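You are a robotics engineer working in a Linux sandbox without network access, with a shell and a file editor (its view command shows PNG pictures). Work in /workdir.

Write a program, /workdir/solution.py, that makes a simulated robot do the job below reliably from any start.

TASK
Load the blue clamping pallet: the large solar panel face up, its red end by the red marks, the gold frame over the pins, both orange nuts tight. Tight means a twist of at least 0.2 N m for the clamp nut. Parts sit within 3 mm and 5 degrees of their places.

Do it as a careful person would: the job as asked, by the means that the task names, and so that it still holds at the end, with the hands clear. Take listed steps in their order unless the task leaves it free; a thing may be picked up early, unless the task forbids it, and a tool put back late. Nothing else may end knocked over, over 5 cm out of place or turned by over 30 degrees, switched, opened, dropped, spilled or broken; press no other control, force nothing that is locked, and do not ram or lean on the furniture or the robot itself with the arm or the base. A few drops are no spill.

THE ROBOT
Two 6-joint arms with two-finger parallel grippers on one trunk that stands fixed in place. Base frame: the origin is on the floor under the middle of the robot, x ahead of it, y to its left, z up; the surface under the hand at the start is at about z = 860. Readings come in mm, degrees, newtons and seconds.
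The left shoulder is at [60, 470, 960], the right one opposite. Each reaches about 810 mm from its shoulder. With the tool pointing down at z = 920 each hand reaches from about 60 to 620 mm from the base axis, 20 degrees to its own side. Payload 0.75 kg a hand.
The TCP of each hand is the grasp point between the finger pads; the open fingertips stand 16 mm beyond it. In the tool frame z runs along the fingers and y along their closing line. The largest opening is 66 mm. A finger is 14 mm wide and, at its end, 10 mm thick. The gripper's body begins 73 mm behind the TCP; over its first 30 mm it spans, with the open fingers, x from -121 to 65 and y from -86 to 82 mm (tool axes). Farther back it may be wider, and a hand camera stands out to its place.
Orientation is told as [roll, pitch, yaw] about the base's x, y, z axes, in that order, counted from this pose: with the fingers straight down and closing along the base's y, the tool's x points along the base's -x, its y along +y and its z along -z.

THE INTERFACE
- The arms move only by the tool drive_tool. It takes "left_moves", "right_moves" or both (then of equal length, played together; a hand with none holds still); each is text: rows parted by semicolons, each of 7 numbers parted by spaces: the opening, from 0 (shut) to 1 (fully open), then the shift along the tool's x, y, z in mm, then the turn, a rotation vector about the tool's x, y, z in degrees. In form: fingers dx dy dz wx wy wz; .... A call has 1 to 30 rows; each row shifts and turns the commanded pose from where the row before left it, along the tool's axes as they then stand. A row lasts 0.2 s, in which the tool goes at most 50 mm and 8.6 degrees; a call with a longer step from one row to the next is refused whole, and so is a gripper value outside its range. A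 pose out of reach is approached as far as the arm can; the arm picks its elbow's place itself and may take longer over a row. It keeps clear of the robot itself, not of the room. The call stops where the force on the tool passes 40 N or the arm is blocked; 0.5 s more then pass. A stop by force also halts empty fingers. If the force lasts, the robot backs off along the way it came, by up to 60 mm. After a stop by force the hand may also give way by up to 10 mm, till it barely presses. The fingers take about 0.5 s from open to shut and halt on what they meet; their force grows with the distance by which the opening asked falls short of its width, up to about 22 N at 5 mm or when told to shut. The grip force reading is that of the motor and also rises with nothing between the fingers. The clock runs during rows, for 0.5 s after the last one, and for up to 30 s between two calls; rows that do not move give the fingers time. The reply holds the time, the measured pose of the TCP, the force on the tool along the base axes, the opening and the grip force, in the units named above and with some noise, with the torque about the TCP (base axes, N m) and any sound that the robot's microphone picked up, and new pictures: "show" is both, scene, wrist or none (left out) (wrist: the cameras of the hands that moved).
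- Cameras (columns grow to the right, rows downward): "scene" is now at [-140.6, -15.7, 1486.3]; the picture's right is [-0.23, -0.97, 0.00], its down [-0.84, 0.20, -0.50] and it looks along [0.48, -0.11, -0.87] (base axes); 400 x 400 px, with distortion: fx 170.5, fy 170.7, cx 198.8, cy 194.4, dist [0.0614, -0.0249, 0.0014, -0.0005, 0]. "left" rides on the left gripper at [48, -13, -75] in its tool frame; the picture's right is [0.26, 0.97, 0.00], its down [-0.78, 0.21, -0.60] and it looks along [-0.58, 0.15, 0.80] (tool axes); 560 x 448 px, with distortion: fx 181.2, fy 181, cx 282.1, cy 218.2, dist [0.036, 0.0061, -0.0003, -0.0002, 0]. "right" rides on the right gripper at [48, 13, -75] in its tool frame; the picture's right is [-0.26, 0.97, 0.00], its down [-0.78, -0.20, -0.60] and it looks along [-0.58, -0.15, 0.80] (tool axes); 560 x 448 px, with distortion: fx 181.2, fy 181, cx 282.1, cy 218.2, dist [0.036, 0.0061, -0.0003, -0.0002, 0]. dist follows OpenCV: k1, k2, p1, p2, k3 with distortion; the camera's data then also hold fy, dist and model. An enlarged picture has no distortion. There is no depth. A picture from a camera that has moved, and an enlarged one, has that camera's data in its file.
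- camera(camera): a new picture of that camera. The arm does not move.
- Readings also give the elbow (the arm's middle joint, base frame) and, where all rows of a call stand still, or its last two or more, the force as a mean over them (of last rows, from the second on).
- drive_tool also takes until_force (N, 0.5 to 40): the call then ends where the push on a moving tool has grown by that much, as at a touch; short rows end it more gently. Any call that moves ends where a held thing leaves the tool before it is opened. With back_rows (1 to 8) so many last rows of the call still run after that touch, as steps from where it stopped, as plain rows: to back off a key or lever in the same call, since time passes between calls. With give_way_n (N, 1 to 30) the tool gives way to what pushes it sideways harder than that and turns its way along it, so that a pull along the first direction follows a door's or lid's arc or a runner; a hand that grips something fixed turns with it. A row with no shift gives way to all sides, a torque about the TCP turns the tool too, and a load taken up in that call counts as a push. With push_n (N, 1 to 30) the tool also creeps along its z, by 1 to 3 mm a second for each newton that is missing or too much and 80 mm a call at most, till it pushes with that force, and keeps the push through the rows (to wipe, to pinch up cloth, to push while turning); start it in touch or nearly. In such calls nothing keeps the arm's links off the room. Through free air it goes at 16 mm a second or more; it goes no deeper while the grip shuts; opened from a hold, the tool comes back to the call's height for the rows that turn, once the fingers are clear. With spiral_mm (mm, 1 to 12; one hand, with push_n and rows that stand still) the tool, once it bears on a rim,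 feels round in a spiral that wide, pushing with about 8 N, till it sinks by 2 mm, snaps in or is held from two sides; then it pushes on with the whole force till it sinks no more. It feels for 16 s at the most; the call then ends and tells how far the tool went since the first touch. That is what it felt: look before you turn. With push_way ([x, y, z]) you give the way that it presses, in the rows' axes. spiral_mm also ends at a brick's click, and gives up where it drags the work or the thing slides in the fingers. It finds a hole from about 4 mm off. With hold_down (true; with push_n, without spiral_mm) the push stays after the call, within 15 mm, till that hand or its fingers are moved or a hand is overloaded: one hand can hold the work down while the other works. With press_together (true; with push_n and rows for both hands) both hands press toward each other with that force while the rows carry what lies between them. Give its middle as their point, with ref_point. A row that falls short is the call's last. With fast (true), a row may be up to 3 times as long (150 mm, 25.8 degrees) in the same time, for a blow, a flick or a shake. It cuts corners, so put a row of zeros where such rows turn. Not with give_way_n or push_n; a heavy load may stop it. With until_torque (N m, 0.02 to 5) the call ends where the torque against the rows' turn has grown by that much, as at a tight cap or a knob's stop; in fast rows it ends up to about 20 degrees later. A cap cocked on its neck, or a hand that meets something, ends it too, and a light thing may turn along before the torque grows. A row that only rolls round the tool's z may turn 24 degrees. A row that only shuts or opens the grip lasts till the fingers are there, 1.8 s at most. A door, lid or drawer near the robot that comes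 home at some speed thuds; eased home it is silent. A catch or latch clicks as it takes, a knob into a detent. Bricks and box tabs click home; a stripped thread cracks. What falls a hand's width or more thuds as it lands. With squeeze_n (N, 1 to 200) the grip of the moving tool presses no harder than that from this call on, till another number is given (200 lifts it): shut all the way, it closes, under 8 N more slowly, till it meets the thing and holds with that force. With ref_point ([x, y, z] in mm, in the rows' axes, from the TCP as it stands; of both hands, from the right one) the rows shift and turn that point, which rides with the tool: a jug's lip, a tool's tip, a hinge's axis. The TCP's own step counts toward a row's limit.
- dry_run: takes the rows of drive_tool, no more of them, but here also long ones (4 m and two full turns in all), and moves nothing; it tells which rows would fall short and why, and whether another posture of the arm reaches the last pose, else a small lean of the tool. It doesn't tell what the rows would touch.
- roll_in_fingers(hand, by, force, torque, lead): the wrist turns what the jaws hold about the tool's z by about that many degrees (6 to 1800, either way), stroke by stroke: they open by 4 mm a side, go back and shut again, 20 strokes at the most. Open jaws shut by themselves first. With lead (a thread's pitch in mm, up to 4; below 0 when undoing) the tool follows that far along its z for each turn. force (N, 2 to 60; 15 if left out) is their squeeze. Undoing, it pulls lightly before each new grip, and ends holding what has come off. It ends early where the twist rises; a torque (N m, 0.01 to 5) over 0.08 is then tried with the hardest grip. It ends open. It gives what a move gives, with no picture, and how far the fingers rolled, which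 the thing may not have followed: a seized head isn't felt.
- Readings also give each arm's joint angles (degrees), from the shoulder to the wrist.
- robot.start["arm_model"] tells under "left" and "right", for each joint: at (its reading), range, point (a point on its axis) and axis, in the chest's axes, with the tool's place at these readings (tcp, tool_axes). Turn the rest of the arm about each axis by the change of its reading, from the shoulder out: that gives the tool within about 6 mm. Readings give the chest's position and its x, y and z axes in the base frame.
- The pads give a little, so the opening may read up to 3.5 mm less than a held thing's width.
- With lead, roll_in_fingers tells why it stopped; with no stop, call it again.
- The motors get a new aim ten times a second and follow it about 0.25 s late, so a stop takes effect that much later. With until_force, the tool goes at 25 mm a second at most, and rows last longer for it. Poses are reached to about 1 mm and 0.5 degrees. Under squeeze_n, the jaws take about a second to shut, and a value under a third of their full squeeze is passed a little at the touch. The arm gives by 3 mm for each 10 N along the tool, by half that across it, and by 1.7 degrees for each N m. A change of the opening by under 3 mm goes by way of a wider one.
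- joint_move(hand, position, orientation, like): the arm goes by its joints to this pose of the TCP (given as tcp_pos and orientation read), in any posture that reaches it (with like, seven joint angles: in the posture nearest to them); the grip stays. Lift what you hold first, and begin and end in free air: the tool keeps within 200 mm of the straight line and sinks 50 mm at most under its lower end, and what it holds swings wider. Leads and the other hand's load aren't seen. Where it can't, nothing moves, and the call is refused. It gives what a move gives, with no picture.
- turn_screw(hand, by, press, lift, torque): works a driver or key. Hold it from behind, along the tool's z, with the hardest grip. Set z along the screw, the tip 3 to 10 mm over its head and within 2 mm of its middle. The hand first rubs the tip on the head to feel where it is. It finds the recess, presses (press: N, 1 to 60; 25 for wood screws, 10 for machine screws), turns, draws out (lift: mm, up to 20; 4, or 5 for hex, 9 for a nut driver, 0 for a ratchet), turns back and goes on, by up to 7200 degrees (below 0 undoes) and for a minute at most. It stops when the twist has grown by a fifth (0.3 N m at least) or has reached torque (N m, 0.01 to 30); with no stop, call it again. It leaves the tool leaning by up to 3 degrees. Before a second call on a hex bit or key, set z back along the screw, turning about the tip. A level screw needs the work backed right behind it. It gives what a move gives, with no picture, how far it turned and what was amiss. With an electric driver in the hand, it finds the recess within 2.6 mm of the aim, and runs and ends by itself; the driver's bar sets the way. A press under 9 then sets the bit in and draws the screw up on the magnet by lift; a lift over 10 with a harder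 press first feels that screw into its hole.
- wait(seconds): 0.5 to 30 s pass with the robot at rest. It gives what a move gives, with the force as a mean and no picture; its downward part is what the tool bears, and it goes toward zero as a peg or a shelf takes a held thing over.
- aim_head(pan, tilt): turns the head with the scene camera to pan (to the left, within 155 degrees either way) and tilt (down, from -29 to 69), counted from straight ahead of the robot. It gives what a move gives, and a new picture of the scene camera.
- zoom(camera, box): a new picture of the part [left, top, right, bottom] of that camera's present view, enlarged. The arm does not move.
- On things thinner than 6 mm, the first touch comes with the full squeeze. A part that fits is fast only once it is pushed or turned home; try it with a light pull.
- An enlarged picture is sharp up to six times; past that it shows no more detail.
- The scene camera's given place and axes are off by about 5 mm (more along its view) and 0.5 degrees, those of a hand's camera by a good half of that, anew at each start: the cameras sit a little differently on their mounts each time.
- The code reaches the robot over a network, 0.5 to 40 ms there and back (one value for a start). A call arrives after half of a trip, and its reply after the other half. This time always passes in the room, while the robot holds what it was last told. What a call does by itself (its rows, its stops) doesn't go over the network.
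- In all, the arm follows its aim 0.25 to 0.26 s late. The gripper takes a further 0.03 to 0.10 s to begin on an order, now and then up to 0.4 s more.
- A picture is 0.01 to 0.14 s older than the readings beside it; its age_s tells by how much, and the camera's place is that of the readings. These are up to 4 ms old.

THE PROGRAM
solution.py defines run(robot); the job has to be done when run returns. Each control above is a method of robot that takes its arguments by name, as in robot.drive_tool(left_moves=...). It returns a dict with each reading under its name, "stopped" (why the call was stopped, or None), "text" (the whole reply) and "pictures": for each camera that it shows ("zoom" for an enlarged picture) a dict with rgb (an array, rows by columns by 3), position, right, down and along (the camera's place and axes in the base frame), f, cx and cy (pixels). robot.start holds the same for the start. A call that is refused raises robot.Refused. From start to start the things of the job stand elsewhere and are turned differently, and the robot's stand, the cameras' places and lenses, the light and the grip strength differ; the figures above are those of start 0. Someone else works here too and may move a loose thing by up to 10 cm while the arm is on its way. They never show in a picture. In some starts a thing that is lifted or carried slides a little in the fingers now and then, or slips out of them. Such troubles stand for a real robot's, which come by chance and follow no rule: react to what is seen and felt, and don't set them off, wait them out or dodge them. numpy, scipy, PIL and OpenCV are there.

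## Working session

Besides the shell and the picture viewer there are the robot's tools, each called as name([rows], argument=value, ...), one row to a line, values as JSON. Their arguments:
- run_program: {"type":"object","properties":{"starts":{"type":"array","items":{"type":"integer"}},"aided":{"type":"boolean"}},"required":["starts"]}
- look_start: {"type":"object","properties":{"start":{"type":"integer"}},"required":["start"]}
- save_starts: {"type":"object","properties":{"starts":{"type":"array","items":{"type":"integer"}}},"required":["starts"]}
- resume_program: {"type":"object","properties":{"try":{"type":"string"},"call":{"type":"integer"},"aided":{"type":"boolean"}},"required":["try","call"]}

Start 0 reads:
clock: 0.0
left_tcp_pos: [260.7, 127.7, 1073.6]
left_orientation: [0.5, 0.3, -0.1]
left_ft_force: [-0.1, -0.2, -0.7]
left_wrist_torque: [0.0, 0.0, -0.02]
left_width: 65.7
left_gripper_force: 0.0
left_joint angles: [59.7, 7.8, 0.0, 77.6, 0.0, 95.2, 59.5]
left_elbow: [112.5, 385.2, 1250.0]
right_tcp_pos: [312.4, -165.3, 1072.2]
right_orientation: [-0.5, 0.4, 0.1]
right_ft_force: [-0.4, 0.0, 0.7]
right_wrist_torque: [-0.02, 0.04, 0.02]
right_width: 66.1
right_gripper_force: 0.1
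right_joint angles: [50.3, 7.8, 0.0, 77.7, 0.0, 95.2, 50.2]
right_elbow: [123.0, -393.0, 1247.8]
chest position: [-0.9, -0.6, 959.6]
chest axes: [[1.0, 0.0, 0.0], [0.0, 1.0, 0.0], [0.0, 0.0, 1.0]]
head pan, tilt: [-13.3, 60.2]
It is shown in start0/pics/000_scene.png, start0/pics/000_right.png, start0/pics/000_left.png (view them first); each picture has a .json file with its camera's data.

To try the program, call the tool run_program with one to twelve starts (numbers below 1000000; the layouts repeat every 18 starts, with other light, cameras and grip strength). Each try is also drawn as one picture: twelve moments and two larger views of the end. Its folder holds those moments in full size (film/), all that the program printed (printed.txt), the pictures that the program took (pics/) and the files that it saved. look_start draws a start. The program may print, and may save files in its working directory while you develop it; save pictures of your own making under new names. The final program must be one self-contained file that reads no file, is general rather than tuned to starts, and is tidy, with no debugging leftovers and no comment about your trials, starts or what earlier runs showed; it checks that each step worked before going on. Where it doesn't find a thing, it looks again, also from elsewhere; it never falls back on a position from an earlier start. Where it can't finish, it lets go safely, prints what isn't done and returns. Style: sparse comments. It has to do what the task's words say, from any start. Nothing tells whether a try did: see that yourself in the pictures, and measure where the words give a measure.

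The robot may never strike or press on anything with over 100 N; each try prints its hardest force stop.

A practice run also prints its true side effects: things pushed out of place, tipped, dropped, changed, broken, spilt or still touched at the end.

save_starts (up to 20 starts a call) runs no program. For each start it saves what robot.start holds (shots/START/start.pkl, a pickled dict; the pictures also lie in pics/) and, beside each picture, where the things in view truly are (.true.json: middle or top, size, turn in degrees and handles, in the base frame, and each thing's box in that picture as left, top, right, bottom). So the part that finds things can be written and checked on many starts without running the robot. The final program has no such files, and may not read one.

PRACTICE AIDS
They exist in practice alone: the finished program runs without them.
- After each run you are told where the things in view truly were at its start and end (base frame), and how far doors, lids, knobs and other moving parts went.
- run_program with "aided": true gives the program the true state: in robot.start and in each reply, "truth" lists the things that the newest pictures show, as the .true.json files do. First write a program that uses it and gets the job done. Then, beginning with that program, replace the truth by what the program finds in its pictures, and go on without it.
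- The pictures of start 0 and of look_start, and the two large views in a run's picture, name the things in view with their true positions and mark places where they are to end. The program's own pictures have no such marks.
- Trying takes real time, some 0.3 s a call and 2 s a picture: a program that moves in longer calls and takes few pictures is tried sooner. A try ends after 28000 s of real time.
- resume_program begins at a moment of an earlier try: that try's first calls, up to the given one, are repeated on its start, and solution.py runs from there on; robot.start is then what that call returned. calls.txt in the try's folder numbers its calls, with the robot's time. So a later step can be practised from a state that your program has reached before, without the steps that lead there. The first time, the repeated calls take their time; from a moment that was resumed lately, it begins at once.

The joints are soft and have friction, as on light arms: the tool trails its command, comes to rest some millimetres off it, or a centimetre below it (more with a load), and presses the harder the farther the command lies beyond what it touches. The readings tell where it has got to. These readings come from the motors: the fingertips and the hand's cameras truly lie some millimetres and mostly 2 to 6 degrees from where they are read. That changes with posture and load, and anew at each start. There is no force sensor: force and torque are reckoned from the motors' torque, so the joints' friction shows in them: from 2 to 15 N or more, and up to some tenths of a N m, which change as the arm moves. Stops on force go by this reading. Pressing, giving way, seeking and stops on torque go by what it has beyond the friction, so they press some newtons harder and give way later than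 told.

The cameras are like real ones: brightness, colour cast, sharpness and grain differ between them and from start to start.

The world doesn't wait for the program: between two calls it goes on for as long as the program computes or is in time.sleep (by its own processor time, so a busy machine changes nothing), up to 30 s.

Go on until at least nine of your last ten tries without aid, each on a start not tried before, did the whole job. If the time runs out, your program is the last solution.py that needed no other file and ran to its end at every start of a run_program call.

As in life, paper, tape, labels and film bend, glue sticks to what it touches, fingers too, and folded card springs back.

```bash
cd /workdir && ls -laR . | head -50 && cat start0/pics/*.json; nproc; python3 -c "import cv2, scipy, numpy; print(cv2.__version__, scipy.__version__, numpy.__version__)"
```

```text
.:
total 16
drwxr-xr-x  4 agent agent 4096 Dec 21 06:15 .
drwxr-xr-x 22 root  root  4096 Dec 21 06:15 ..
drwxr-xr-x  2 agent agent 4096 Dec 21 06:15 pics
drwxr-xr-x  3 agent agent 4096 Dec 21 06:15 start0

./pics:
total 8
drwxr-xr-x 2 agent agent 4096 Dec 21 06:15 .
drwxr-xr-x 4 agent agent 4096 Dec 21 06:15 ..

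./start0:
total 12
drwxr-xr-x 3 agent agent 4096 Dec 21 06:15 .
drwxr-xr-x 4 agent agent 4096 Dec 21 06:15 ..
drwxr-xr-x 2 agent agent 4096 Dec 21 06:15 pics

./start0/pics:
total 920
drwxr-xr-x 2 agent agent   4096 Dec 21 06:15 .
drwxr-xr-x 3 agent agent   4096 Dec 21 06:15 ..
-rw-r--r-- 1 agent agent    274 Jan  1  1970 000_left.json
-rw-r--r-- 1 agent agent 334437 Jan  1  1970 000_left.png
-rw-r--r-- 1 agent agent    277 Jan  1  1970 000_right.json
-rw-r--r-- 1 agent agent 350591 Jan  1  1970 000_right.png
-rw-r--r-- 1 agent agent    277 Jan  1  1970 000_scene.json
-rw-r--r-- 1 agent agent 229812 Jan  1  1970 000_scene.png
{"position": [212.9, 114.7, 1148.8], "right": [-0.2549, 0.9669, 0.0118], "down": [0.7776, 0.1977, 0.5968], "along": [0.5748, 0.1613, -0.8022], "f": 181.2, "cx": 282.1, "cy": 218.2, "fy": 181.0, "dist": [0.036, 0.0061, -0.0003, -0.0002, 0], "model": "radial", "age_s": 0.043}{"position": [267.3, -152.3, 1147.8], "right": [0.2543, 0.9671, -0.0103], "down": [0.7807, -0.1989, 0.5923], "along": [0.5707, -0.1587, -0.8056], "f": 181.2, "cx": 282.1, "cy": 218.2, "fy": 181.0, "dist": [0.036, 0.0061, -0.0003, -0.0002, 0], "model": "radial", "age_s": 0.042}{"position": [-140.6, -15.7, 1486.3], "right": [-0.2304, -0.9731, 0.0], "down": [-0.8442, 0.1998, -0.4974], "along": [0.4841, -0.1146, -0.8675], "f": 170.5, "cx": 198.8, "cy": 194.4, "fy": 170.7, "dist": [0.0614, -0.0249, 0.0014, -0.0005, 0], "model": "radial", "age_s": 0.036}2
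4.12.0 1.16.1 2.3.5
```

View /workdir/start0/pics/000_scene.png

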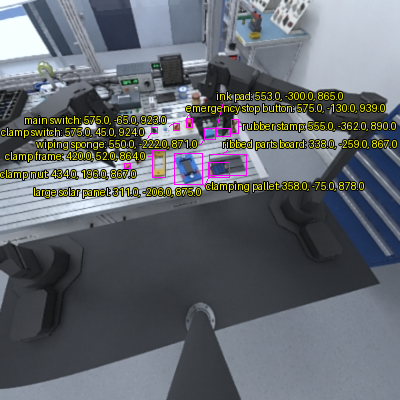

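View /workdir/start0/pics/000_right.png

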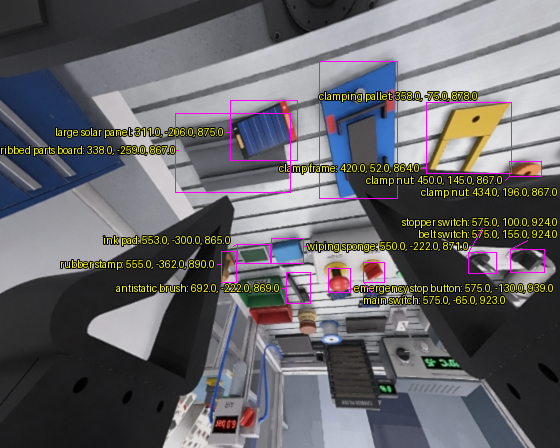

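View /workdir/start0/pics/000_left.png

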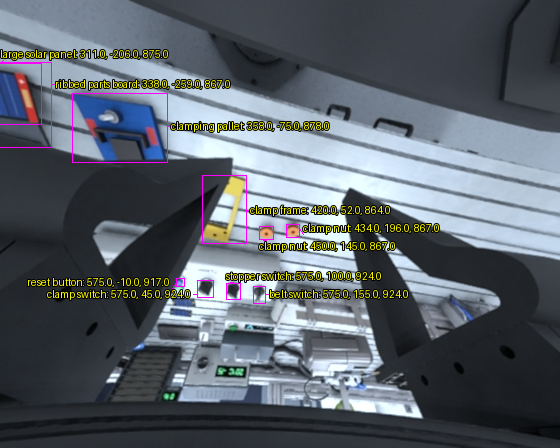

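save_starts(starts=[0,1,2,3,4,5,6,7,8,9,10,11,12,13,14,15,16,17])

```text
shots/0: start.pkl, pics/000_scene.true.json, pics/000_right.true.json, pics/000_left.true.json
shots/1: start.pkl, pics/000_scene.true.json, pics/000_right.true.json, pics/000_left.true.json
shots/2: start.pkl, pics/000_scene.true.json, pics/000_right.true.json, pics/000_left.true.json
shots/3: start.pkl, pics/000_scene.true.json, pics/000_right.true.json, pics/000_left.true.json
shots/4: start.pkl, pics/000_scene.true.json, pics/000_right.true.json, pics/000_left.true.json
shots/5: start.pkl, pics/000_scene.true.json, pics/000_right.true.json, pics/000_left.true.json
shots/6: start.pkl, pics/000_scene.true.json, pics/000_right.true.json, pics/000_left.true.json
shots/7: start.pkl, pics/000_scene.true.json, pics/000_right.true.json, pics/000_left.true.json
shots/8: start.pkl, pics/000_scene.true.json, pics/000_right.true.json, pics/000_left.true.json
shots/9: start.pkl, pics/000_scene.true.json, pics/000_right.true.json, pics/000_left.true.json
shots/10: start.pkl, pics/000_scene.true.json, pics/000_right.true.json, pics/000_left.true.json
shots/11: start.pkl, pics/000_scene.true.json, pics/000_right.true.json, pics/000_left.true.json
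shots/12: start.pkl, pics/000_scene.true.json, pics/000_right.true.json, pics/000_left.true.json
shots/13: start.pkl, pics/000_scene.true.json, pics/000_right.true.json, pics/000_left.true.json
shots/14: start.pkl, pics/000_scene.true.json, pics/000_right.true.json, pics/000_left.true.json
shots/15: start.pkl, pics/000_scene.true.json, pics/000_right.true.json, pics/000_left.true.json
shots/16: start.pkl, pics/000_scene.true.json, pics/000_right.true.json, pics/000_left.true.json
shots/17: start.pkl, pics/000_scene.true.json, pics/000_right.true.json, pics/000_left.true.json
```

look_start(start=1)

```text
clock: 0.0
left_tcp_pos: [299.6, 190.5, 1137.1]
left_orientation: [0.5, 0.3, -0.1]
left_ft_force: [-0.9, -0.1, -0.1]
left_wrist_torque: [0.02, 0.02, 0.03]
left_width: 66.2
left_gripper_force: 0.1
left_joint angles: [49.5, 4.4, 0.0, 69.8, 0.0, 106.4, 49.4]
left_elbow: [111.2, 409.8, 1255.5]
right_tcp_pos: [274.5, -93.9, 1114.5]
right_orientation: [-0.7, 0.3, 0.1]
right_ft_force: [-0.1, -0.4, 0.5]
right_wrist_torque: [-0.02, -0.02, 0.02]
right_width: 65.8
right_gripper_force: 0.0
right_joint angles: [60.3, 17.7, 0.0, 55.3, -0.1, 107.7, 60.3]
right_elbow: [132.1, -344.0, 1230.9]
chest position: [-0.5, 0.4, 960.1]
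chest axes: [[1.0, -0.0002, 0.0], [0.0002, 1.0, 0.0], [0.0, 0.0, 1.0]]
head pan, tilt: [8.5, 52.3]
pictures: runs/002_start1/pics/000_scene.png, runs/002_start1/pics/000_right.png, runs/002_start1/pics/000_left.png
```

```bash
cd /workdir && python3 -c "
import json,pickle
d=pickle.load(open('shots/0/start.pkl','rb'))
for k,v in d.items():
    if k=='pictures':
        for c,p in v.items(): print(c,{a:(b if a!='rgb' else b.shape) for a,b in p.items()})
    else: print(k,':',v)
print(open('shots/0/pics/000_scene.true.json').read())
"; ls shots/0/pics
```

```text
stopped : None
text : clock: 0.0
left_tcp_pos: [260.7, 127.7, 1073.6]
left_orientation: [0.5, 0.3, -0.1]
left_ft_force: [-0.1, -0.2, -0.7]
left_wrist_torque: [0.0, 0.0, -0.02]
left_width: 65.7
left_gripper_force: 0.0
left_joint angles: [59.7, 7.8, 0.0, 77.6, 0.0, 95.2, 59.5]
left_elbow: [112.5, 385.2, 1250.0]
right_tcp_pos: [312.4, -165.3, 1072.2]
right_orientation: [-0.5, 0.4, 0.1]
right_ft_force: [-0.4, 0.0, 0.7]
right_wrist_torque: [-0.02, 0.04, 0.02]
right_width: 66.1
right_gripper_force: 0.1
right_joint angles: [50.3, 7.8, 0.0, 77.7, 0.0, 95.2, 50.2]
right_elbow: [123.0, -393.0, 1247.8]
chest position: [-0.9, -0.6, 959.6]
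chest axes: [[1.0, 0.0, 0.0], [0.0, 1.0, 0.0], [0.0, 0.0, 1.0]]
head pan, tilt: [-13.3, 60.2]
clock : 0.0
left_tcp_pos : [260.7, 127.7, 1073.6]
left_orientation : [0.5, 0.3, -0.1]
left_ft_force : [-0.1, -0.2, -0.7]
left_wrist_torque : [0.0, 0.0, -0.02]
left_width : 65.7
left_gripper_force : 0.0
left_joint angles : [59.7, 7.8, 0.0, 77.6, 0.0, 95.2, 59.5]
left_elbow : [112.5, 385.2, 1250.0]
right_tcp_pos : [312.4, -165.3, 1072.2]
right_orientation : [-0.5, 0.4, 0.1]
right_ft_force : [-0.4, 0.0, 0.7]
right_wrist_torque : [-0.02, 0.04, 0.02]
right_width : 66.1
right_gripper_force : 0.1
right_joint angles : [50.3, 7.8, 0.0, 77.7, 0.0, 95.2, 50.2]
right_elbow : [123.0, -393.0, 1247.8]
chest position : [-0.9, -0.6, 959.6]
chest axes : [[1.0, 0.0, 0.0], [0.0, 1.0, 0.0], [0.0, 0.0, 1.0]]
head pan, tilt : [-13.3, 60.2]
scene {'position': array([-140.6,  -15.7, 1486.3]), 'right': array([-0.2304, -0.9731,  0.    ]), 'down': array([-0.8442,  0.1998, -0.4974]), 'along': array([ 0.4841, -0.1146, -0.8675]), 'f': 170.5, 'cx': 198.8, 'cy': 194.4, 'fy': 170.7, 'dist': array([ 0.0614, -0.0249,  0.0014, -0.0005,  0.    ]), 'model': 'radial', 'age_s': 0.036, 'rgb': (400, 400, 3)}
right {'position': array([ 267.3, -152.3, 1147.8]), 'right': array([ 0.2543,  0.9671, -0.0103]), 'down': array([ 0.7807, -0.1989,  0.5923]), 'along': array([ 0.5707, -0.1587, -0.8056]), 'f': 181.2, 'cx': 282.1, 'cy': 218.2, 'fy': 181.0, 'dist': array([ 0.036 ,  0.0061, -0.0003, -0.0002,  0.    ]), 'model': 'radial', 'age_s': 0.042, 'rgb': (448, 560, 3)}
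left {'position': array([ 212.9,  114.7, 1148.8]), 'right': array([-0.2549,  0.9669,  0.0118]), 'down': array([0.7776, 0.1977, 0.5968]), 'along': array([ 0.5748,  0.1613, -0.8022]), 'f': 181.2, 'cx': 282.1, 'cy': 218.2, 'fy': 181.0, 'dist': array([ 0.036 ,  0.0061, -0.0003, -0.0002,  0.    ]), 'model': 'radial', 'age_s': 0.043, 'rgb': (448, 560, 3)}
{"time_s": 0.0, "things": [{"name": "clamping pallet", "centre": [358.0, -75.0, 878.0], "size": [156.0, 85.0, 36.0], "yaw": 7.0, "tilt": 0, "foot_top_z": [860.0, 896.0], "box": [174, 153, 202, 184]}, {"name": "large solar panel", "centre": [311.0, -206.0, 875.0], "size": [80.0, 50.0, 3.0], "yaw": -82.0, "tilt": 22, "foot_top_z": [862.0, 889.0], "box": [208, 162, 229, 177]}, {"name": "clamp frame", "centre": [420.0, 52.0, 864.0], "size": [148.0, 56.0, 8.0], "yaw": -8.0, "tilt": 0, "foot_top_z": [860.0, 868.0], "box": [152, 150, 165, 177]}, {"name": "clamp nut", "centre": [450.0, 145.0, 867.0], "size": [25.0, 25.0, 14.0], "yaw": 6.0, "tilt": 0, "foot_top_z": [860.0, 874.0]}, {"name": "clamp nut", "centre": [434.0, 196.0, 867.0], "size": [25.0, 25.0, 14.0], "yaw": -55.0, "tilt": 0, "foot_top_z": [860.0, 874.0], "box": [124, 163, 130, 168]}, {"name": "ribbed parts board", "centre": [338.0, -259.0, 867.0], "size": [150.0, 100.0, 14.0], "yaw": -92.0, "tilt": 0, "foot_top_z": [860.0, 874.0], "box": [209, 154, 246, 175]}, {"name": "emergency stop button", "centre": [575.0, -130.0, 939.0], "handles": [[575.0, -130.0, 945.0]], "moves": "slides", "axis": [0.0, 0.0, -1.0], "now": 0.0, "shut_open": [0.0, 8.0], "box": [186, 118, 192, 127]}, {"name": "wiping sponge", "centre": [550.0, -222.0, 871.0], "corners": [[574.0, -248.0, 871.0], [567.0, -192.0, 871.0], [527.0, -196.0, 871.0], [533.0, -252.0, 871.0]], "top_z": 882.0, "box": [204, 128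, 215, 139]}, {"name": "main switch", "centre": [575.0, -65.0, 923.0], "handles": [[575.0, -65.0, 929.0]], "moves": "turns", "axis": [0.0, 0.0, -1.0], "pivot": [575.0, -65.0, 912.0], "now": 90.0, "shut_open": [0.0, 90.0], "box": [173, 123, 179, 130]}, {"name": "ink pad", "centre": [553.0, -300.0, 865.0], "size": [64.0, 46.0, 11.0], "yaw": -90.0, "tilt": 0, "foot_top_z": [860.0, 870.0], "box": [216, 128, 230, 136]}, {"name": "reset button", "centre": [575.0, -10.0, 917.0], "handles": [[575.0, -10.0, 921.0]], "moves": "slides", "axis": [0.0, 0.0, -1.0], "now": -0.0, "shut_open": [0.0, 4.0]}, {"name": "belt switch", "centre": [575.0, 155.0, 924.0], "handles": [[575.0, 155.0, 929.0]], "moves": "turns", "axis": [0.0, 0.0, -1.0], "pivot": [575.0, 155.0, 912.0], "now": 50.0, "shut_open": [0.0, 100.0]}, {"name": "stopper switch", "centre": [575.0, 100.0, 924.0], "handles": [[575.0, 100.0, 929.0]], "moves": "turns", "axis": [0.0, 0.0, -1.0], "pivot": [575.0, 100.0, 912.0], "now": 0.0, "shut_open": [0.0, 90.0]}, {"name": "rubber stamp", "centre": [555.0, -362.0, 890.0], "size": [40.0, 26.0, 60.0], "yaw": -2.0, "tilt": 0, "foot_top_z": [860.0, 920.0], "box": [231, 119, 238, 133]}, {"name": "clamp switch", "centre": [575.0, 45.0, 924.0], "handles": [[575.0, 45.0, 929.0]], "moves": "turns", "axis": [0.0, 0.0, -1.0], "pivot": [575.0, 45.0, 912.0], "now": 0.0, "shut_open": [0.0, 90.0], "box": [151, 127, 157, 133]}, {"name": "antistatic brush", "centre": [692.0, -222.0, 869.0], "size": [120.0, 18.0, 24.0], "yaw": 10.0, "tilt": 90, "foot_top_z": [860.0, 878.0]}]}
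000_left.json
000_left.png
000_left.true.json
000_right.json
000_right.png
000_right.true.json
000_scene.json
000_scene.png
000_scene.true.json
```

View /workdir/runs/002_start1/pics/000_scene.png

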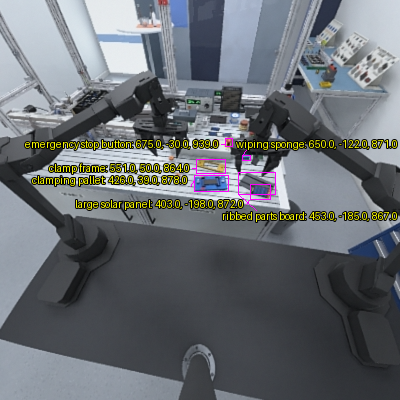

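View /workdir/runs/002_start1/pics/000_right.png

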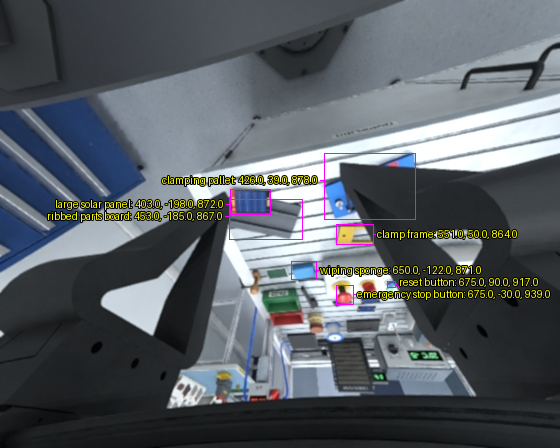

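```bash
cd /workdir && cat > tab.py <<'E'
import json,pickle,glob,sys
for s in range(18):
    T={}
    for c in ['scene','left','right']:
        for t in json.load(open(f'shots/{s}/pics/000_{c}.true.json'))['things']:
            T[(t['name'],tuple(t['centre']))]=t
    d=pickle.load(open(f'shots/{s}/start.pkl','rb'))
    print('==',s,d['left_tcp_pos'],d['right_tcp_pos'],d['head pan, tilt'],d['pictures']['scene']['position'], d['chest position'])
    for k,t in sorted(T.items()):
        if any(w in k[0] for w in ['clamp ','clamping','solar','board','stop button']) and 'switch' not in k[0]:
            print('  ',k[0],t['centre'],t.get('size'),t.get('yaw'),t.get('tilt'),t.get('foot_top_z'))
    print('   others:',sorted(set(k[0] for k in T if not any(w in k[0] for w in ['clamp','solar','board','button','switch']))))
E
python3 tab.py; python3 -c "
import pickle
d=pickle.load(open('/workdir/shots/0/start.pkl','rb'));print(d.keys())"
```

```text
== 0 [260.7, 127.7, 1073.6] [312.4, -165.3, 1072.2] [-13.3, 60.2] [-140.6  -15.7 1486.3] [-0.9, -0.6, 959.6]
   clamp frame [420.0, 52.0, 864.0] [148.0, 56.0, 8.0] -8.0 0 [860.0, 868.0]
   clamp nut [434.0, 196.0, 867.0] [25.0, 25.0, 14.0] -55.0 0 [860.0, 874.0]
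   clamp nut [450.0, 145.0, 867.0] [25.0, 25.0, 14.0] 6.0 0 [860.0, 874.0]
   clamping pallet [358.0, -75.0, 878.0] [156.0, 85.0, 36.0] 7.0 0 [860.0, 896.0]
   emergency stop button [575.0, -130.0, 939.0] None None None None
   large solar panel [311.0, -206.0, 875.0] [80.0, 50.0, 3.0] -82.0 22 [862.0, 889.0]
   ribbed parts board [338.0, -259.0, 867.0] [150.0, 100.0, 14.0] -92.0 0 [860.0, 874.0]
   others: ['antistatic brush', 'ink pad', 'rubber stamp', 'wiping sponge']
== 1 [299.6, 190.5, 1137.1] [274.5, -93.9, 1114.5] [8.5, 52.3] [-130.8   11.4 1496.3] [-0.5, 0.4, 960.1]
   clamp frame [551.0, 50.0, 864.0] [148.0, 56.0, 8.0] 79.0 0 [860.0, 868.0]
   clamp nut [447.0, 208.0, 867.0] [25.0, 25.0, 14.0] -37.0 0 [860.0, 874.0]
   clamp nut [573.0, 273.0, 867.0] [25.0, 25.0, 14.0] -64.0 0 [860.0, 874.0]
   clamping pallet [426.0, 39.0, 878.0] [156.0, 85.0, 36.0] -78.0 0 [860.0, 896.0]
   emergency stop button [675.0, -30.0, 939.0] None None None None
   large solar panel [403.0, -198.0, 872.0] [80.0, 50.0, 3.0] 76.0 19 [860.0, 884.0]
   ribbed parts board [453.0, -185.0, 867.0] [150.0, 100.0, 14.0] -116.0 0 [860.0, 874.0]
   others: ['wiping sponge']
== 2 [277.2, 220.4, 1139.4] [280.0, -69.8, 1071.7] [1.4, 53.2] [-130.9    1.9 1495.1] [-0.8, 0.7, 959.4]
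   clamp frame [350.0, 107.0, 864.0] [148.0, 56.0, 8.0] 71.0 0 [860.0, 868.0]
   clamp nut [343.0, 241.0, 867.0] [25.0, 25.0, 14.0] 117.0 0 [860.0, 874.0]
   clamp nut [410.0, 249.0, 867.0] [25.0, 25.0, 14.0] -102.0 0 [860.0, 874.0]
   clamping pallet [501.0, 54.0, 878.0] [156.0, 85.0, 36.0] 81.0 0 [860.0, 896.0]
   emergency stop button [625.0, -30.0, 939.0] None None None None
   large solar panel [494.0, -188.0, 864.0] [80.0, 50.0, 3.0] 20.0 3 [860.0, 868.0]
   ribbed parts board [407.0, -216.0, 867.0] [150.0, 100.0, 14.0] -83.0 0 [860.0, 874.0]
   others: ['ink pad', 'rubber stamp', 'wiping sponge']
== 3 [262.8, 121.4, 1072.7] [275.6, -93.7, 1071.3] [-10.8, 48.8] [-128.   -15.1 1501.1] [-0.8, 0.7, 960.4]
   clamp frame [411.0, 69.0, 864.0] [148.0, 56.0, 8.0] -11.0 0 [860.0, 868.0]
   clamp nut [395.0, 197.0, 867.0] [25.0, 25.0, 14.0] 176.0 0 [860.0, 874.0]
   clamp nut [461.0, 155.0, 867.0] [25.0, 25.0, 14.0] -3.0 0 [860.0, 874.0]
   clamping pallet [373.0, -68.0, 878.0] [156.0, 85.0, 36.0] 17.0 0 [860.0, 896.0]
   emergency stop button [575.0, -130.0, 939.0] None None None None
   large solar panel [308.0, -323.0, 875.0] [80.0, 50.0, 3.0] 61.0 13 [865.0, 886.0]
   ribbed parts board [331.0, -283.0, 867.0] [150.0, 100.0, 14.0] -92.0 0 [860.0, 874.0]
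   others: ['ink pad', 'rubber stamp', 'wiping sponge']
== 4 [296.6, 192.8, 1102.7] [275.6, -87.2, 1073.0] [-0.2, 38.6] [-1.1830e+02 -4.0000e-01  1.5163e+03] [-0.8, -0.1, 959.9]
   clamp frame [565.0, 171.0, 864.0] [148.0, 56.0, 8.0] 179.0 0 [860.0, 868.0]
   clamp nut [423.0, 270.0, 867.0] [25.0, 25.0, 14.0] -144.0 0 [860.0, 874.0]
   clamp nut [489.0, 254.0, 867.0] [25.0, 25.0, 14.0] 125.0 0 [860.0, 874.0]
   clamping pallet [552.0, -3.0, 878.0] [156.0, 85.0, 36.0] -124.0 0 [860.0, 896.0]
   large solar panel [457.0, -212.0, 871.0] [80.0, 50.0, 3.0] -21.0 12 [860.0, 883.0]
   ribbed parts board [504.0, -215.0, 867.0] [150.0, 100.0, 14.0] -88.0 0 [860.0, 874.0]
   others: []
== 5 [388.4, 309.5, 1073.1] [288.8, -23.7, 1071.3] [10.9, 53.5] [-132.7   14.3 1494.7] [-0.0, -0.8, 959.3]
   clamp frame [425.0, 211.0, 864.0] [148.0, 56.0, 8.0] 174.0 0 [860.0, 868.0]
   clamp nut [287.0, 230.0, 867.0] [25.0, 25.0, 14.0] 169.0 0 [860.0, 874.0]
   clamp nut [333.0, 290.0, 867.0] [25.0, 25.0, 14.0] 87.0 0 [860.0, 874.0]
   clamping pallet [332.0, 39.0, 878.0] [156.0, 85.0, 36.0] -114.0 0 [860.0, 896.0]
   emergency stop button [575.0, -30.0, 939.0] None None None None
   large solar panel [338.0, -197.0, 869.0] [80.0, 50.0, 3.0] 114.0 14 [860.0, 879.0]
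   ribbed parts board [393.0, -202.0, 867.0] [150.0, 100.0, 14.0] -78.0 0 [860.0, 874.0]
   others: ['ink pad', 'rubber stamp', 'wiping sponge']
== 6 [311.8, 281.2, 1156.2] [289.4, -24.4, 1072.0] [0.9, 62.9] [-1.4210e+02  1.1000e+00  1.4831e+03] [-0.8, -0.7, 961.0]
   clamp frame [446.0, 162.0, 864.0] [148.0, 56.0, 8.0] 88.0 0 [860.0, 868.0]
   clamp nut [288.0, 258.0, 867.0] [25.0, 25.0, 14.0] 15.0 0 [860.0, 874.0]
   clamp nut [382.0, 231.0, 867.0] [25.0, 25.0, 14.0] 74.0 0 [860.0, 874.0]
   clamping pallet [336.0, 29.0, 878.0] [156.0, 85.0, 36.0] 105.0 0 [860.0, 896.0]
   emergency stop button [575.0, -80.0, 939.0] None None None None
   large solar panel [383.0, -160.0, 875.0] [80.0, 50.0, 3.0] 35.0 0 [874.0, 877.0]
   ribbed parts board [362.0, -202.0, 867.0] [150.0, 100.0, 14.0] -101.0 0 [860.0, 874.0]
   others: ['ink pad', 'rubber stamp', 'wiping sponge']
== 7 [393.6, 292.3, 1073.0] [277.2, -85.8, 1099.9] [-1.1, 52.3] [-130.1   -1.5 1496.2] [-0.1, 0.0, 959.8]
   clamp frame [399.0, 165.0, 864.0] [148.0, 56.0, 8.0] -12.0 0 [860.0, 868.0]
   clamp nut [346.0, 281.0, 867.0] [25.0, 25.0, 14.0] 21.0 0 [860.0, 874.0]
   clamp nut [409.0, 273.0, 867.0] [25.0, 25.0, 14.0] 26.0 0 [860.0, 874.0]
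   clamping pallet [323.0, -24.0, 878.0] [156.0, 85.0, 36.0] -77.0 0 [860.0, 896.0]
   emergency stop button [575.0, -80.0, 939.0] None None None None
   large solar panel [471.0, -213.0, 861.0] [80.0, 50.0, 3.0] -93.0 0 [860.0, 863.0]
   ribbed parts board [360.0, -210.0, 867.0] [150.0, 100.0, 14.0] -90.0 0 [860.0, 874.0]
   others: ['ink pad', 'rubber stamp', 'wiping sponge']
== 8 [265.8, 117.8, 1123.6] [268.8, -109.4, 1071.1] [-6.9, 57.0] [-135.6   -8.6 1490.1] [-0.1, -0.0, 960.4]
   clamp frame [508.0, 84.0, 864.0] [148.0, 56.0, 8.0] -9.0 0 [860.0, 868.0]
   clamp nut [445.0, 210.0, 867.0] [25.0, 25.0, 14.0] 85.0 0 [860.0, 874.0]
   clamp nut [551.0, 226.0, 867.0] [25.0, 25.0, 14.0] -142.0 0 [860.0, 874.0]
   clamping pallet [471.0, -78.0, 878.0] [156.0, 85.0, 36.0] -103.0 0 [860.0, 896.0]
   emergency stop button [675.0, -130.0, 939.0] None None None None
   large solar panel [449.0, -280.0, 869.0] [80.0, 50.0, 3.0] 99.0 13 [860.0, 878.0]
   ribbed parts board [513.0, -289.0, 867.0] [150.0, 100.0, 14.0] -67.0 0 [860.0, 874.0]
   others: ['wiping sponge']
== 9 [315.4, 274.8, 1103.8] [286.2, -32.4, 1073.5] [8.0, 39.5] [-119.8   12.2 1514.7] [1.0, -0.5, 960.6]
   clamp frame [478.0, 246.0, 864.0] [148.0, 56.0, 8.0] 16.0 0 [860.0, 868.0]
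   clamp nut [399.0, 375.0, 867.0] [25.0, 25.0, 14.0] -143.0 0 [860.0, 874.0]
   clamp nut [494.0, 444.0, 867.0] [25.0, 25.0, 14.0] 171.0 0 [860.0, 874.0]
   clamping pallet [474.0, 65.0, 878.0] [156.0, 85.0, 36.0] 15.0 0 [860.0, 896.0]
   emergency stop button [675.0, 20.0, 939.0] None None None None
   large solar panel [428.0, -95.0, 871.0] [80.0, 50.0, 3.0] -149.0 12 [860.0, 881.0]
   ribbed parts board [492.0, -122.0, 867.0] [150.0, 100.0, 14.0] -71.0 0 [860.0, 874.0]
   others: ['ink pad', 'rubber stamp', 'wiping sponge']
== 10 [406.4, 368.6, 1105.0] [288.3, -32.7, 1072.2] [8.4, 44.8] [-124.    12.4 1506.8] [-0.2, -0.1, 958.8]
   clamp frame [450.0, 203.0, 864.0] [148.0, 56.0, 8.0] 1.0 0 [860.0, 868.0]
   clamp nut [335.0, 314.0, 867.0] [25.0, 25.0, 14.0] 50.0 0 [860.0, 874.0]
   clamp nut [400.0, 368.0, 867.0] [25.0, 25.0, 14.0] -64.0 0 [860.0, 874.0]
   clamping pallet [418.0, 18.0, 878.0] [156.0, 85.0, 36.0] -40.0 0 [860.0, 896.0]
   emergency stop button [625.0, -30.0, 939.0] None None None None
   large solar panel [527.0, -206.0, 861.0] [80.0, 50.0, 3.0] 85.0 0 [860.0, 863.0]
   ribbed parts board [410.0, -160.0, 867.0] [150.0, 100.0, 14.0] -90.0 0 [860.0, 874.0]
   others: ['ink pad', 'rubber stamp', 'wiping sponge']
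== 11 [277.1, 219.6, 1130.0] [289.4, -13.0, 1071.4] [0.6, 58.9] [-1.3720e+02  7.0000e-01  1.4878e+03] [-0.3, -0.3, 960.3]
   clamp frame [397.0, 192.0, 864.0] [148.0, 56.0, 8.0] -4.0 0 [860.0, 868.0]
   clamp nut [343.0, 325.0, 867.0] [25.0, 25.0, 14.0] 64.0 0 [860.0, 874.0]
   clamp nut [396.0, 259.0, 867.0] [25.0, 25.0, 14.0] -177.0 0 [860.0, 874.0]
   clamping pallet [377.0, 45.0, 878.0] [156.0, 85.0, 36.0] -86.0 0 [860.0, 896.0]
   emergency stop button [625.0, -30.0, 939.0] None None None None
   large solar panel [382.0, -181.0, 865.0] [80.0, 50.0, 3.0] 126.0 4 [860.0, 869.0]
   ribbed parts board [454.0, -143.0, 867.0] [150.0, 100.0, 14.0] -88.0 0 [860.0, 874.0]
   others: ['ink pad', 'rubber stamp', 'wiping sponge']
== 12 [299.6, 190.0, 1113.6] [288.2, -38.8, 1070.9] [-0.1, 55.0] [-1.3290e+02 -1.0000e-01  1.4927e+03] [0.6, -0.2, 961.4]
   clamp frame [417.0, 184.0, 864.0] [148.0, 56.0, 8.0] 149.0 0 [860.0, 868.0]
   clamp nut [294.0, 137.0, 867.0] [25.0, 25.0, 14.0] -153.0 0 [860.0, 874.0]
   clamp nut [304.0, 218.0, 867.0] [25.0, 25.0, 14.0] 65.0 0 [860.0, 874.0]
   clamping pallet [407.0, 51.0, 878.0] [156.0, 85.0, 36.0] -176.0 0 [860.0, 896.0]
   emergency stop button [575.0, 20.0, 939.0] None None None None
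   large solar panel [281.0, -129.0, 864.0] [80.0, 50.0, 3.0] -149.0 4 [860.0, 869.0]
   ribbed parts board [362.0, -121.0, 867.0] [150.0, 100.0, 14.0] -84.0 0 [860.0, 874.0]
   others: ['ink pad', 'rubber stamp', 'wiping sponge']
== 13 [305.1, 180.8, 1105.2] [274.3, -93.3, 1072.4] [-3.4, 56.9] [-135.2   -4.2 1490.2] [0.2, 1.2, 960.4]
   clamp frame [369.0, 163.0, 864.0] [148.0, 56.0, 8.0] 166.0 0 [860.0, 868.0]
   clamp nut [354.0, 253.0, 867.0] [25.0, 25.0, 14.0] -78.0 0 [860.0, 874.0]
   clamp nut [446.0, 257.0, 867.0] [25.0, 25.0, 14.0] -7.0 0 [860.0, 874.0]
   clamping pallet [373.0, -23.0, 878.0] [156.0, 85.0, 36.0] -39.0 0 [860.0, 896.0]
   emergency stop button [575.0, -80.0, 939.0] None None None None
   large solar panel [379.0, -253.0, 875.0] [80.0, 50.0, 3.0] -50.0 0 [874.0, 877.0]
   ribbed parts board [394.0, -236.0, 867.0] [150.0, 100.0, 14.0] -85.0 0 [860.0, 874.0]
   others: ['ink pad', 'rubber stamp', 'wiping sponge']
== 14 [333.2, 254.1, 1073.9] [288.7, -29.9, 1071.6] [0.0, 51.9] [-1.2960e+02  1.0000e-01  1.4967e+03] [0.8, 0.5, 959.9]
   clamp frame [356.0, 230.0, 864.0] [148.0, 56.0, 8.0] -130.0 0 [860.0, 868.0]
   clamp nut [454.0, 384.0, 867.0] [25.0, 25.0, 14.0] 73.0 0 [860.0, 874.0]
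   clamp nut [466.0, 239.0, 867.0] [25.0, 25.0, 14.0] -75.0 0 [860.0, 874.0]
   clamping pallet [389.0, 36.0, 878.0] [156.0, 85.0, 36.0] 106.0 0 [860.0, 896.0]
   emergency stop button [575.0, -30.0, 939.0] None None None None
   large solar panel [399.0, -192.0, 864.0] [80.0, 50.0, 3.0] -99.0 5 [860.0, 869.0]
   ribbed parts board [325.0, -190.0, 867.0] [150.0, 100.0, 14.0] -83.0 0 [860.0, 874.0]
   others: ['ink pad', 'rubber stamp', 'wiping sponge']
== 15 [310.6, 167.1, 1072.8] [281.0, -69.6, 1097.0] [-9.7, 50.3] [-128.5  -13.4 1498.2] [0.1, 0.3, 959.1]
   clamp frame [386.0, 104.0, 864.0] [148.0, 56.0, 8.0] 14.0 0 [860.0, 868.0]
   clamp nut [265.0, 230.0, 867.0] [25.0, 25.0, 14.0] 162.0 0 [860.0, 874.0]
   clamp nut [455.0, 251.0, 867.0] [25.0, 25.0, 14.0] 51.0 0 [860.0, 874.0]
   clamping pallet [401.0, -69.0, 878.0] [156.0, 85.0, 36.0] 64.0 0 [860.0, 896.0]
   emergency stop button [575.0, -130.0, 939.0] None None None None
   large solar panel [340.0, -280.0, 866.0] [80.0, 50.0, 3.0] 66.0 9 [860.0, 871.0]
   ribbed parts board [393.0, -298.0, 867.0] [150.0, 100.0, 14.0] -114.0 0 [860.0, 874.0]
   others: ['ink pad', 'wiping sponge']
== 16 [293.0, 300.3, 1151.5] [396.4, -470.4, 1036.4] [10.4, 38.8] [-119.9   16.  1515.9] [0.4, -0.4, 959.8]
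   clamp frame [351.0, 278.0, 864.0] [148.0, 56.0, 8.0] 160.0 0 [860.0, 868.0]
   clamp nut [372.0, 414.0, 867.0] [25.0, 25.0, 14.0] 83.0 0 [860.0, 874.0]
   clamp nut [475.0, 316.0, 867.0] [25.0, 25.0, 14.0] -120.0 0 [860.0, 874.0]
   clamping pallet [376.0, 121.0, 878.0] [156.0, 85.0, 36.0] -148.0 0 [860.0, 896.0]
   emergency stop button [575.0, 20.0, 939.0] None None None None
   large solar panel [400.0, -38.0, 869.0] [80.0, 50.0, 3.0] -92.0 11 [860.0, 879.0]
   ribbed parts board [363.0, -96.0, 867.0] [150.0, 100.0, 14.0] -59.0 0 [860.0, 874.0]
   others: ['ink pad', 'pass bin', 'rubber stamp']
== 17 [313.4, 279.5, 1161.7] [378.5, -645.8, 1059.8] [11.3, 46.0] [-125.6   16.3 1505.1] [-0.2, -0.3, 959.8]
   clamp frame [411.0, 193.0, 864.0] [148.0, 56.0, 8.0] -93.0 0 [860.0, 868.0]
   clamp nut [398.0, 346.0, 867.0] [25.0, 25.0, 14.0] 97.0 0 [860.0, 874.0]
   clamp nut [480.0, 262.0, 867.0] [25.0, 25.0, 14.0] 179.0 0 [860.0, 874.0]
   clamping pallet [426.0, 0.0, 878.0] [156.0, 85.0, 36.0] -89.0 0 [860.0, 896.0]
   large solar panel [510.0, -144.0, 861.0] [80.0, 50.0, 3.0] 102.0 0 [860.0, 863.0]
   others: ['rubber stamp']
dict_keys(['stopped', 'text', 'clock', 'left_tcp_pos', 'left_orientation', 'left_ft_force', 'left_wrist_torque', 'left_width', 'left_gripper_force', 'left_joint angles', 'left_elbow', 'right_tcp_pos', 'right_orientation', 'right_ft_force', 'right_wrist_torque', 'right_width', 'right_gripper_force', 'right_joint angles', 'right_elbow', 'chest position', 'chest axes', 'head pan, tilt', 'pictures'])
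```

```bash
cd /workdir && cat > solution.py <<'E'
import numpy as np, pickle, json
from scipy.spatial.transform import Rotation as Rot
R0=np.diag([-1.,1,-1])
def run(robot):
    s=robot.start
    print([k for k in s])
    print(json.dumps(s.get('arm_model'),default=str))
    print([m for m in dir(robot) if not m.startswith('_')])
    T={t['name']:t for t in s['truth']}
    print(s['truth'])
    r=robot.zoom(camera='scene',box=[140,130,260,200])
    print(r['text']); print({k:(v if k!='rgb' else v.shape) for k,v in r['pictures']['zoom'].items()})
    r=robot.zoom(camera='scene',box=[160,140,226,206])
    print(r['text']); print({k:(v if k!='rgb' else v.shape) for k,v in r['pictures']['zoom'].items()})
    r=robot.zoom(camera='right',box=[300,50,440,200])
    print(r['text']); print({k:(v if k!='rgb' else v.shape) for k,v in r['pictures']['zoom'].items()})
    r=robot.zoom(camera='right',box=[170,80,310,200])
    r=robot.zoom(camera='right',box=[410,80,560,200])
    r=robot.zoom(camera='left',box=[190,160,320,260])
    r=robot.zoom(camera='left',box=[60,80,180,180])
    r=robot.drive_tool(right_moves='1 -20 30 30 0 0 0;1 -20 30 30 0 0 0;1 0 30 30 0 0 0;1 0 0 20 0 0 0',show='both')
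    print(r['text'])
    print({k:v for k,v in r.items() if k not in('pictures','text','truth')})
    r=robot.zoom(camera='right',box=[150,0,430,260])
E
```

```text
(no output)
```

run_program(starts=[0], aided=true)

```text
start 0: the program ran to its end; ended at 1 s after 9 calls; force stops 0; side effects: none; picture: runs/003_start0/film.png
truly, at the start (base frame, mm): clamping pallet middle [358.0, -75.0, 878.0], turned 7.0 degrees; large solar panel middle [311.0, -206.0, 875.0], turned -82.0 degrees; clamp frame middle [420.0, 52.0, 864.0], turned -8.0 degrees; clamp nut middle [450.0, 145.0, 867.0], turned 6.0 degrees; clamp nut middle [434.0, 196.0, 867.0], turned -55.0 degrees; ribbed parts board middle [338.0, -259.0, 867.0], turned -92.0 degrees; emergency stop button middle [575.0, -130.0, 939.0], slid to 0.0 (shut 0.0, open 8.0); wiping sponge middle [550.0, -222.0, 871.0]; main switch middle [575.0, -65.0, 923.0], turned to 90.0 degrees (shut 0.0, open 90.0); ink pad middle [553.0, -300.0, 865.0], turned -90.0 degrees; reset button middle [575.0, -10.0, 917.0], slid to -0.0 (shut 0.0, open 4.0); belt switch middle [575.0, 155.0, 924.0], turned to 50.0 degrees (shut 0.0, open 100.0); stopper switch middle [575.0, 100.0, 924.0], turned to 0.0 degrees (shut 0.0, open 90.0); rubber stamp middle [555.0, -362.0, 890.0], turned -2.0 degrees; clamp switch middle [575.0, 45.0, 924.0], turned to 0.0 degrees (shut 0.0, open 90.0); antistatic brush middle [692.0, -222.0, 869.0], turned 10.0 degrees
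truly, at the end (base frame, mm): clamping pallet middle [358.0, -75.0, 878.0], turned 7.0 degrees; large solar panel middle [311.0, -206.0, 875.0], turned -82.0 degrees; clamp frame middle [420.0, 52.0, 864.0], turned -8.0 degrees; clamp nut middle [450.0, 145.0, 867.0], turned 6.0 degrees; clamp nut middle [434.0, 196.0, 867.0], turned -55.0 degrees; ribbed parts board middle [338.0, -259.0, 867.0], turned -92.0 degrees; main switch middle [575.0, -65.0, 923.0], turned to 90.0 degrees (shut 0.0, open 90.0); emergency stop button middle [575.0, -130.0, 939.0], slid to 0.0 (shut 0.0, open 8.0); reset button middle [575.0, -10.0, 917.0], slid to -0.0 (shut 0.0, open 4.0); clamp switch middle [575.0, 45.0, 924.0], turned to 0.0 degrees (shut 0.0, open 90.0); wiping sponge middle [550.0, -222.0, 871.0]; stopper switch middle [575.0, 100.0, 924.0], turned to 0.0 degrees (shut 0.0, open 90.0); ink pad middle [553.0, -300.0, 865.0], turned -90.0 degrees; belt switch middle [575.0, 155.0, 924.0], turned to 50.0 degrees (shut 0.0, open 100.0); rubber stamp middle [555.0, -362.0, 890.0], turned -2.0 degrees; antistatic brush middle [692.0, -222.0, 869.0], turned 10.0 degrees
truly, parts that move: emergency stop button slides from 0 (shut) to 8 (open) mm: 0 at the start, 0 to 0 on the way, 0 at the end; main switch turns from 0 (shut) to 90 (open) degrees: 90 at the start, 90 to 90 on the way, 90 at the end; reset button slides from 0 (shut) to 4 (open) mm: -0 at the start, -0 to -0 on the way, -0 at the end; belt switch turns from 0 (shut) to 100 (open) degrees: 50 at the start, 50 to 50 on the way, 50 at the end; stopper switch turns from 0 (shut) to 90 (open) degrees: 0 at the start, 0 to 0 on the way, 0 at the end; clamp switch turns from 0 (shut) to 90 (open) degrees: 0 at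 the start, 0 to 0 on the way, 0 at the end
 and cy of its own
{'position': array([-140.6,  -15.7, 1486.3]), 'right': array([-0.2304, -0.9731,  0.    ]), 'down': array([-0.8442,  0.1998, -0.4974]), 'along': array([ 0.4841, -0.1146, -0.8675]), 'f': 572.7, 'cx': 195.8, 'cy': 297.9, 'age_s': 0.033, 'rgb': (400, 400, 3)}
6.08 times; it has an f, cx and cy of its own
{'position': array([-140.6,  -15.7, 1486.3]), 'right': array([-0.2304, -0.9731,  0.    ]), 'down': array([-0.8442,  0.1998, -0.4974]), 'along': array([ 0.4841, -0.1146, -0.8675]), 'f': 1036.0, 'cx': 234.7, 'cy': 329.3, 'age_s': 0.043, 'rgb': (400, 400, 3)}
3.07 times; it has an f, cx and cy of its own
{'position': array([ 267.3, -152.3, 1147.8]), 'right': array([ 0.2543,  0.9671, -0.0103]), 'down': array([ 0.7807, -0.1989,  0.5923]), 'along': array([ 0.5707, -0.1587, -0.8056]), 'f': 555.9, 'cx': 17.9, 'cy': 499.5, 'age_s': 0.015, 'rgb': (445, 560, 3)}
clock: 1.4
left_tcp_pos: [260.9, 127.4, 1073.5]
left_orientation: [0.4, 0.3, -0.1]
left_ft_force: [2.0, -3.6, 3.2]
left_wrist_torque: [0.24, 0.19, -0.01]
left_width: 65.7
left_gripper_force: 0.0
left_joint angles: [59.7, 7.8, 0.0, 77.7, -0.1, 95.0, 59.5]
left_elbow: [112.5, 385.2, 1250.0]
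right_tcp_pos: [353.7, -76.6, 967.8]
right_orientation: [-0.1, 0.0, 0.1]
right_ft_force: [2.5, 2.6, 4.5]
right_wrist_torque: [-0.22, 0.2, 0.03]
right_width: 66.1
right_gripper_force: 0.0
right_joint angles: [53.2, 27.6, 0.0, 68.3, 0.0, 84.2, 53.0]
right_elbow: [177.9, -313.4, 1197.5]
right joints allow a turn about the tool's z of: [120.0, -220.0]
chest position: [-0.9, -0.6, 959.6]
chest axes: [[1.0, 0.0, 0.0], [0.0, 1.0, 0.0], [0.0, 0.0, 1.0]]
head pan, tilt: [-13.3, 60.2]
{'stopped': None, 'clock': 1.4, 'left_tcp_pos': [260.9, 127.4, 1073.5], 'left_orientation': [0.4, 0.3, -0.1], 'left_ft_force': [2.0, -3.6, 3.2], 'left_wrist_torque': [0.24, 0.19, -0.01], 'left_width': 65.7, 'left_gripper_force': 0.0, 'left_joint angles': [59.7, 7.8, 0.0, 77.7, -0.1, 95.0, 59.5], 'left_elbow': [112.5, 385.2, 1250.0], 'right_tcp_pos': [353.7, -76.6, 967.8], 'right_orientation': [-0.1, 0.0, 0.1], 'right_ft_force': [2.5, 2.6, 4.5], 'right_wrist_torque': [-0.22, 0.2, 0.03], 'right_width': 66.1, 'right_gripper_force': 0.0, 'right_joint angles': [53.2, 27.6, 0.0, 68.3, 0.0, 84.2, 53.0], 'right_elbow': [177.9, -313.4, 1197.5], "right joints allow a turn about the tool's z of": [120.0, -220.0], 'chest position': [-0.9, -0.6, 959.6], 'chest axes': [[1.0, 0.0, 0.0], [0.0, 1.0, 0.0], [0.0, 0.0, 1.0]], 'head pan, tilt': [-13.3, 60.2]}
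```

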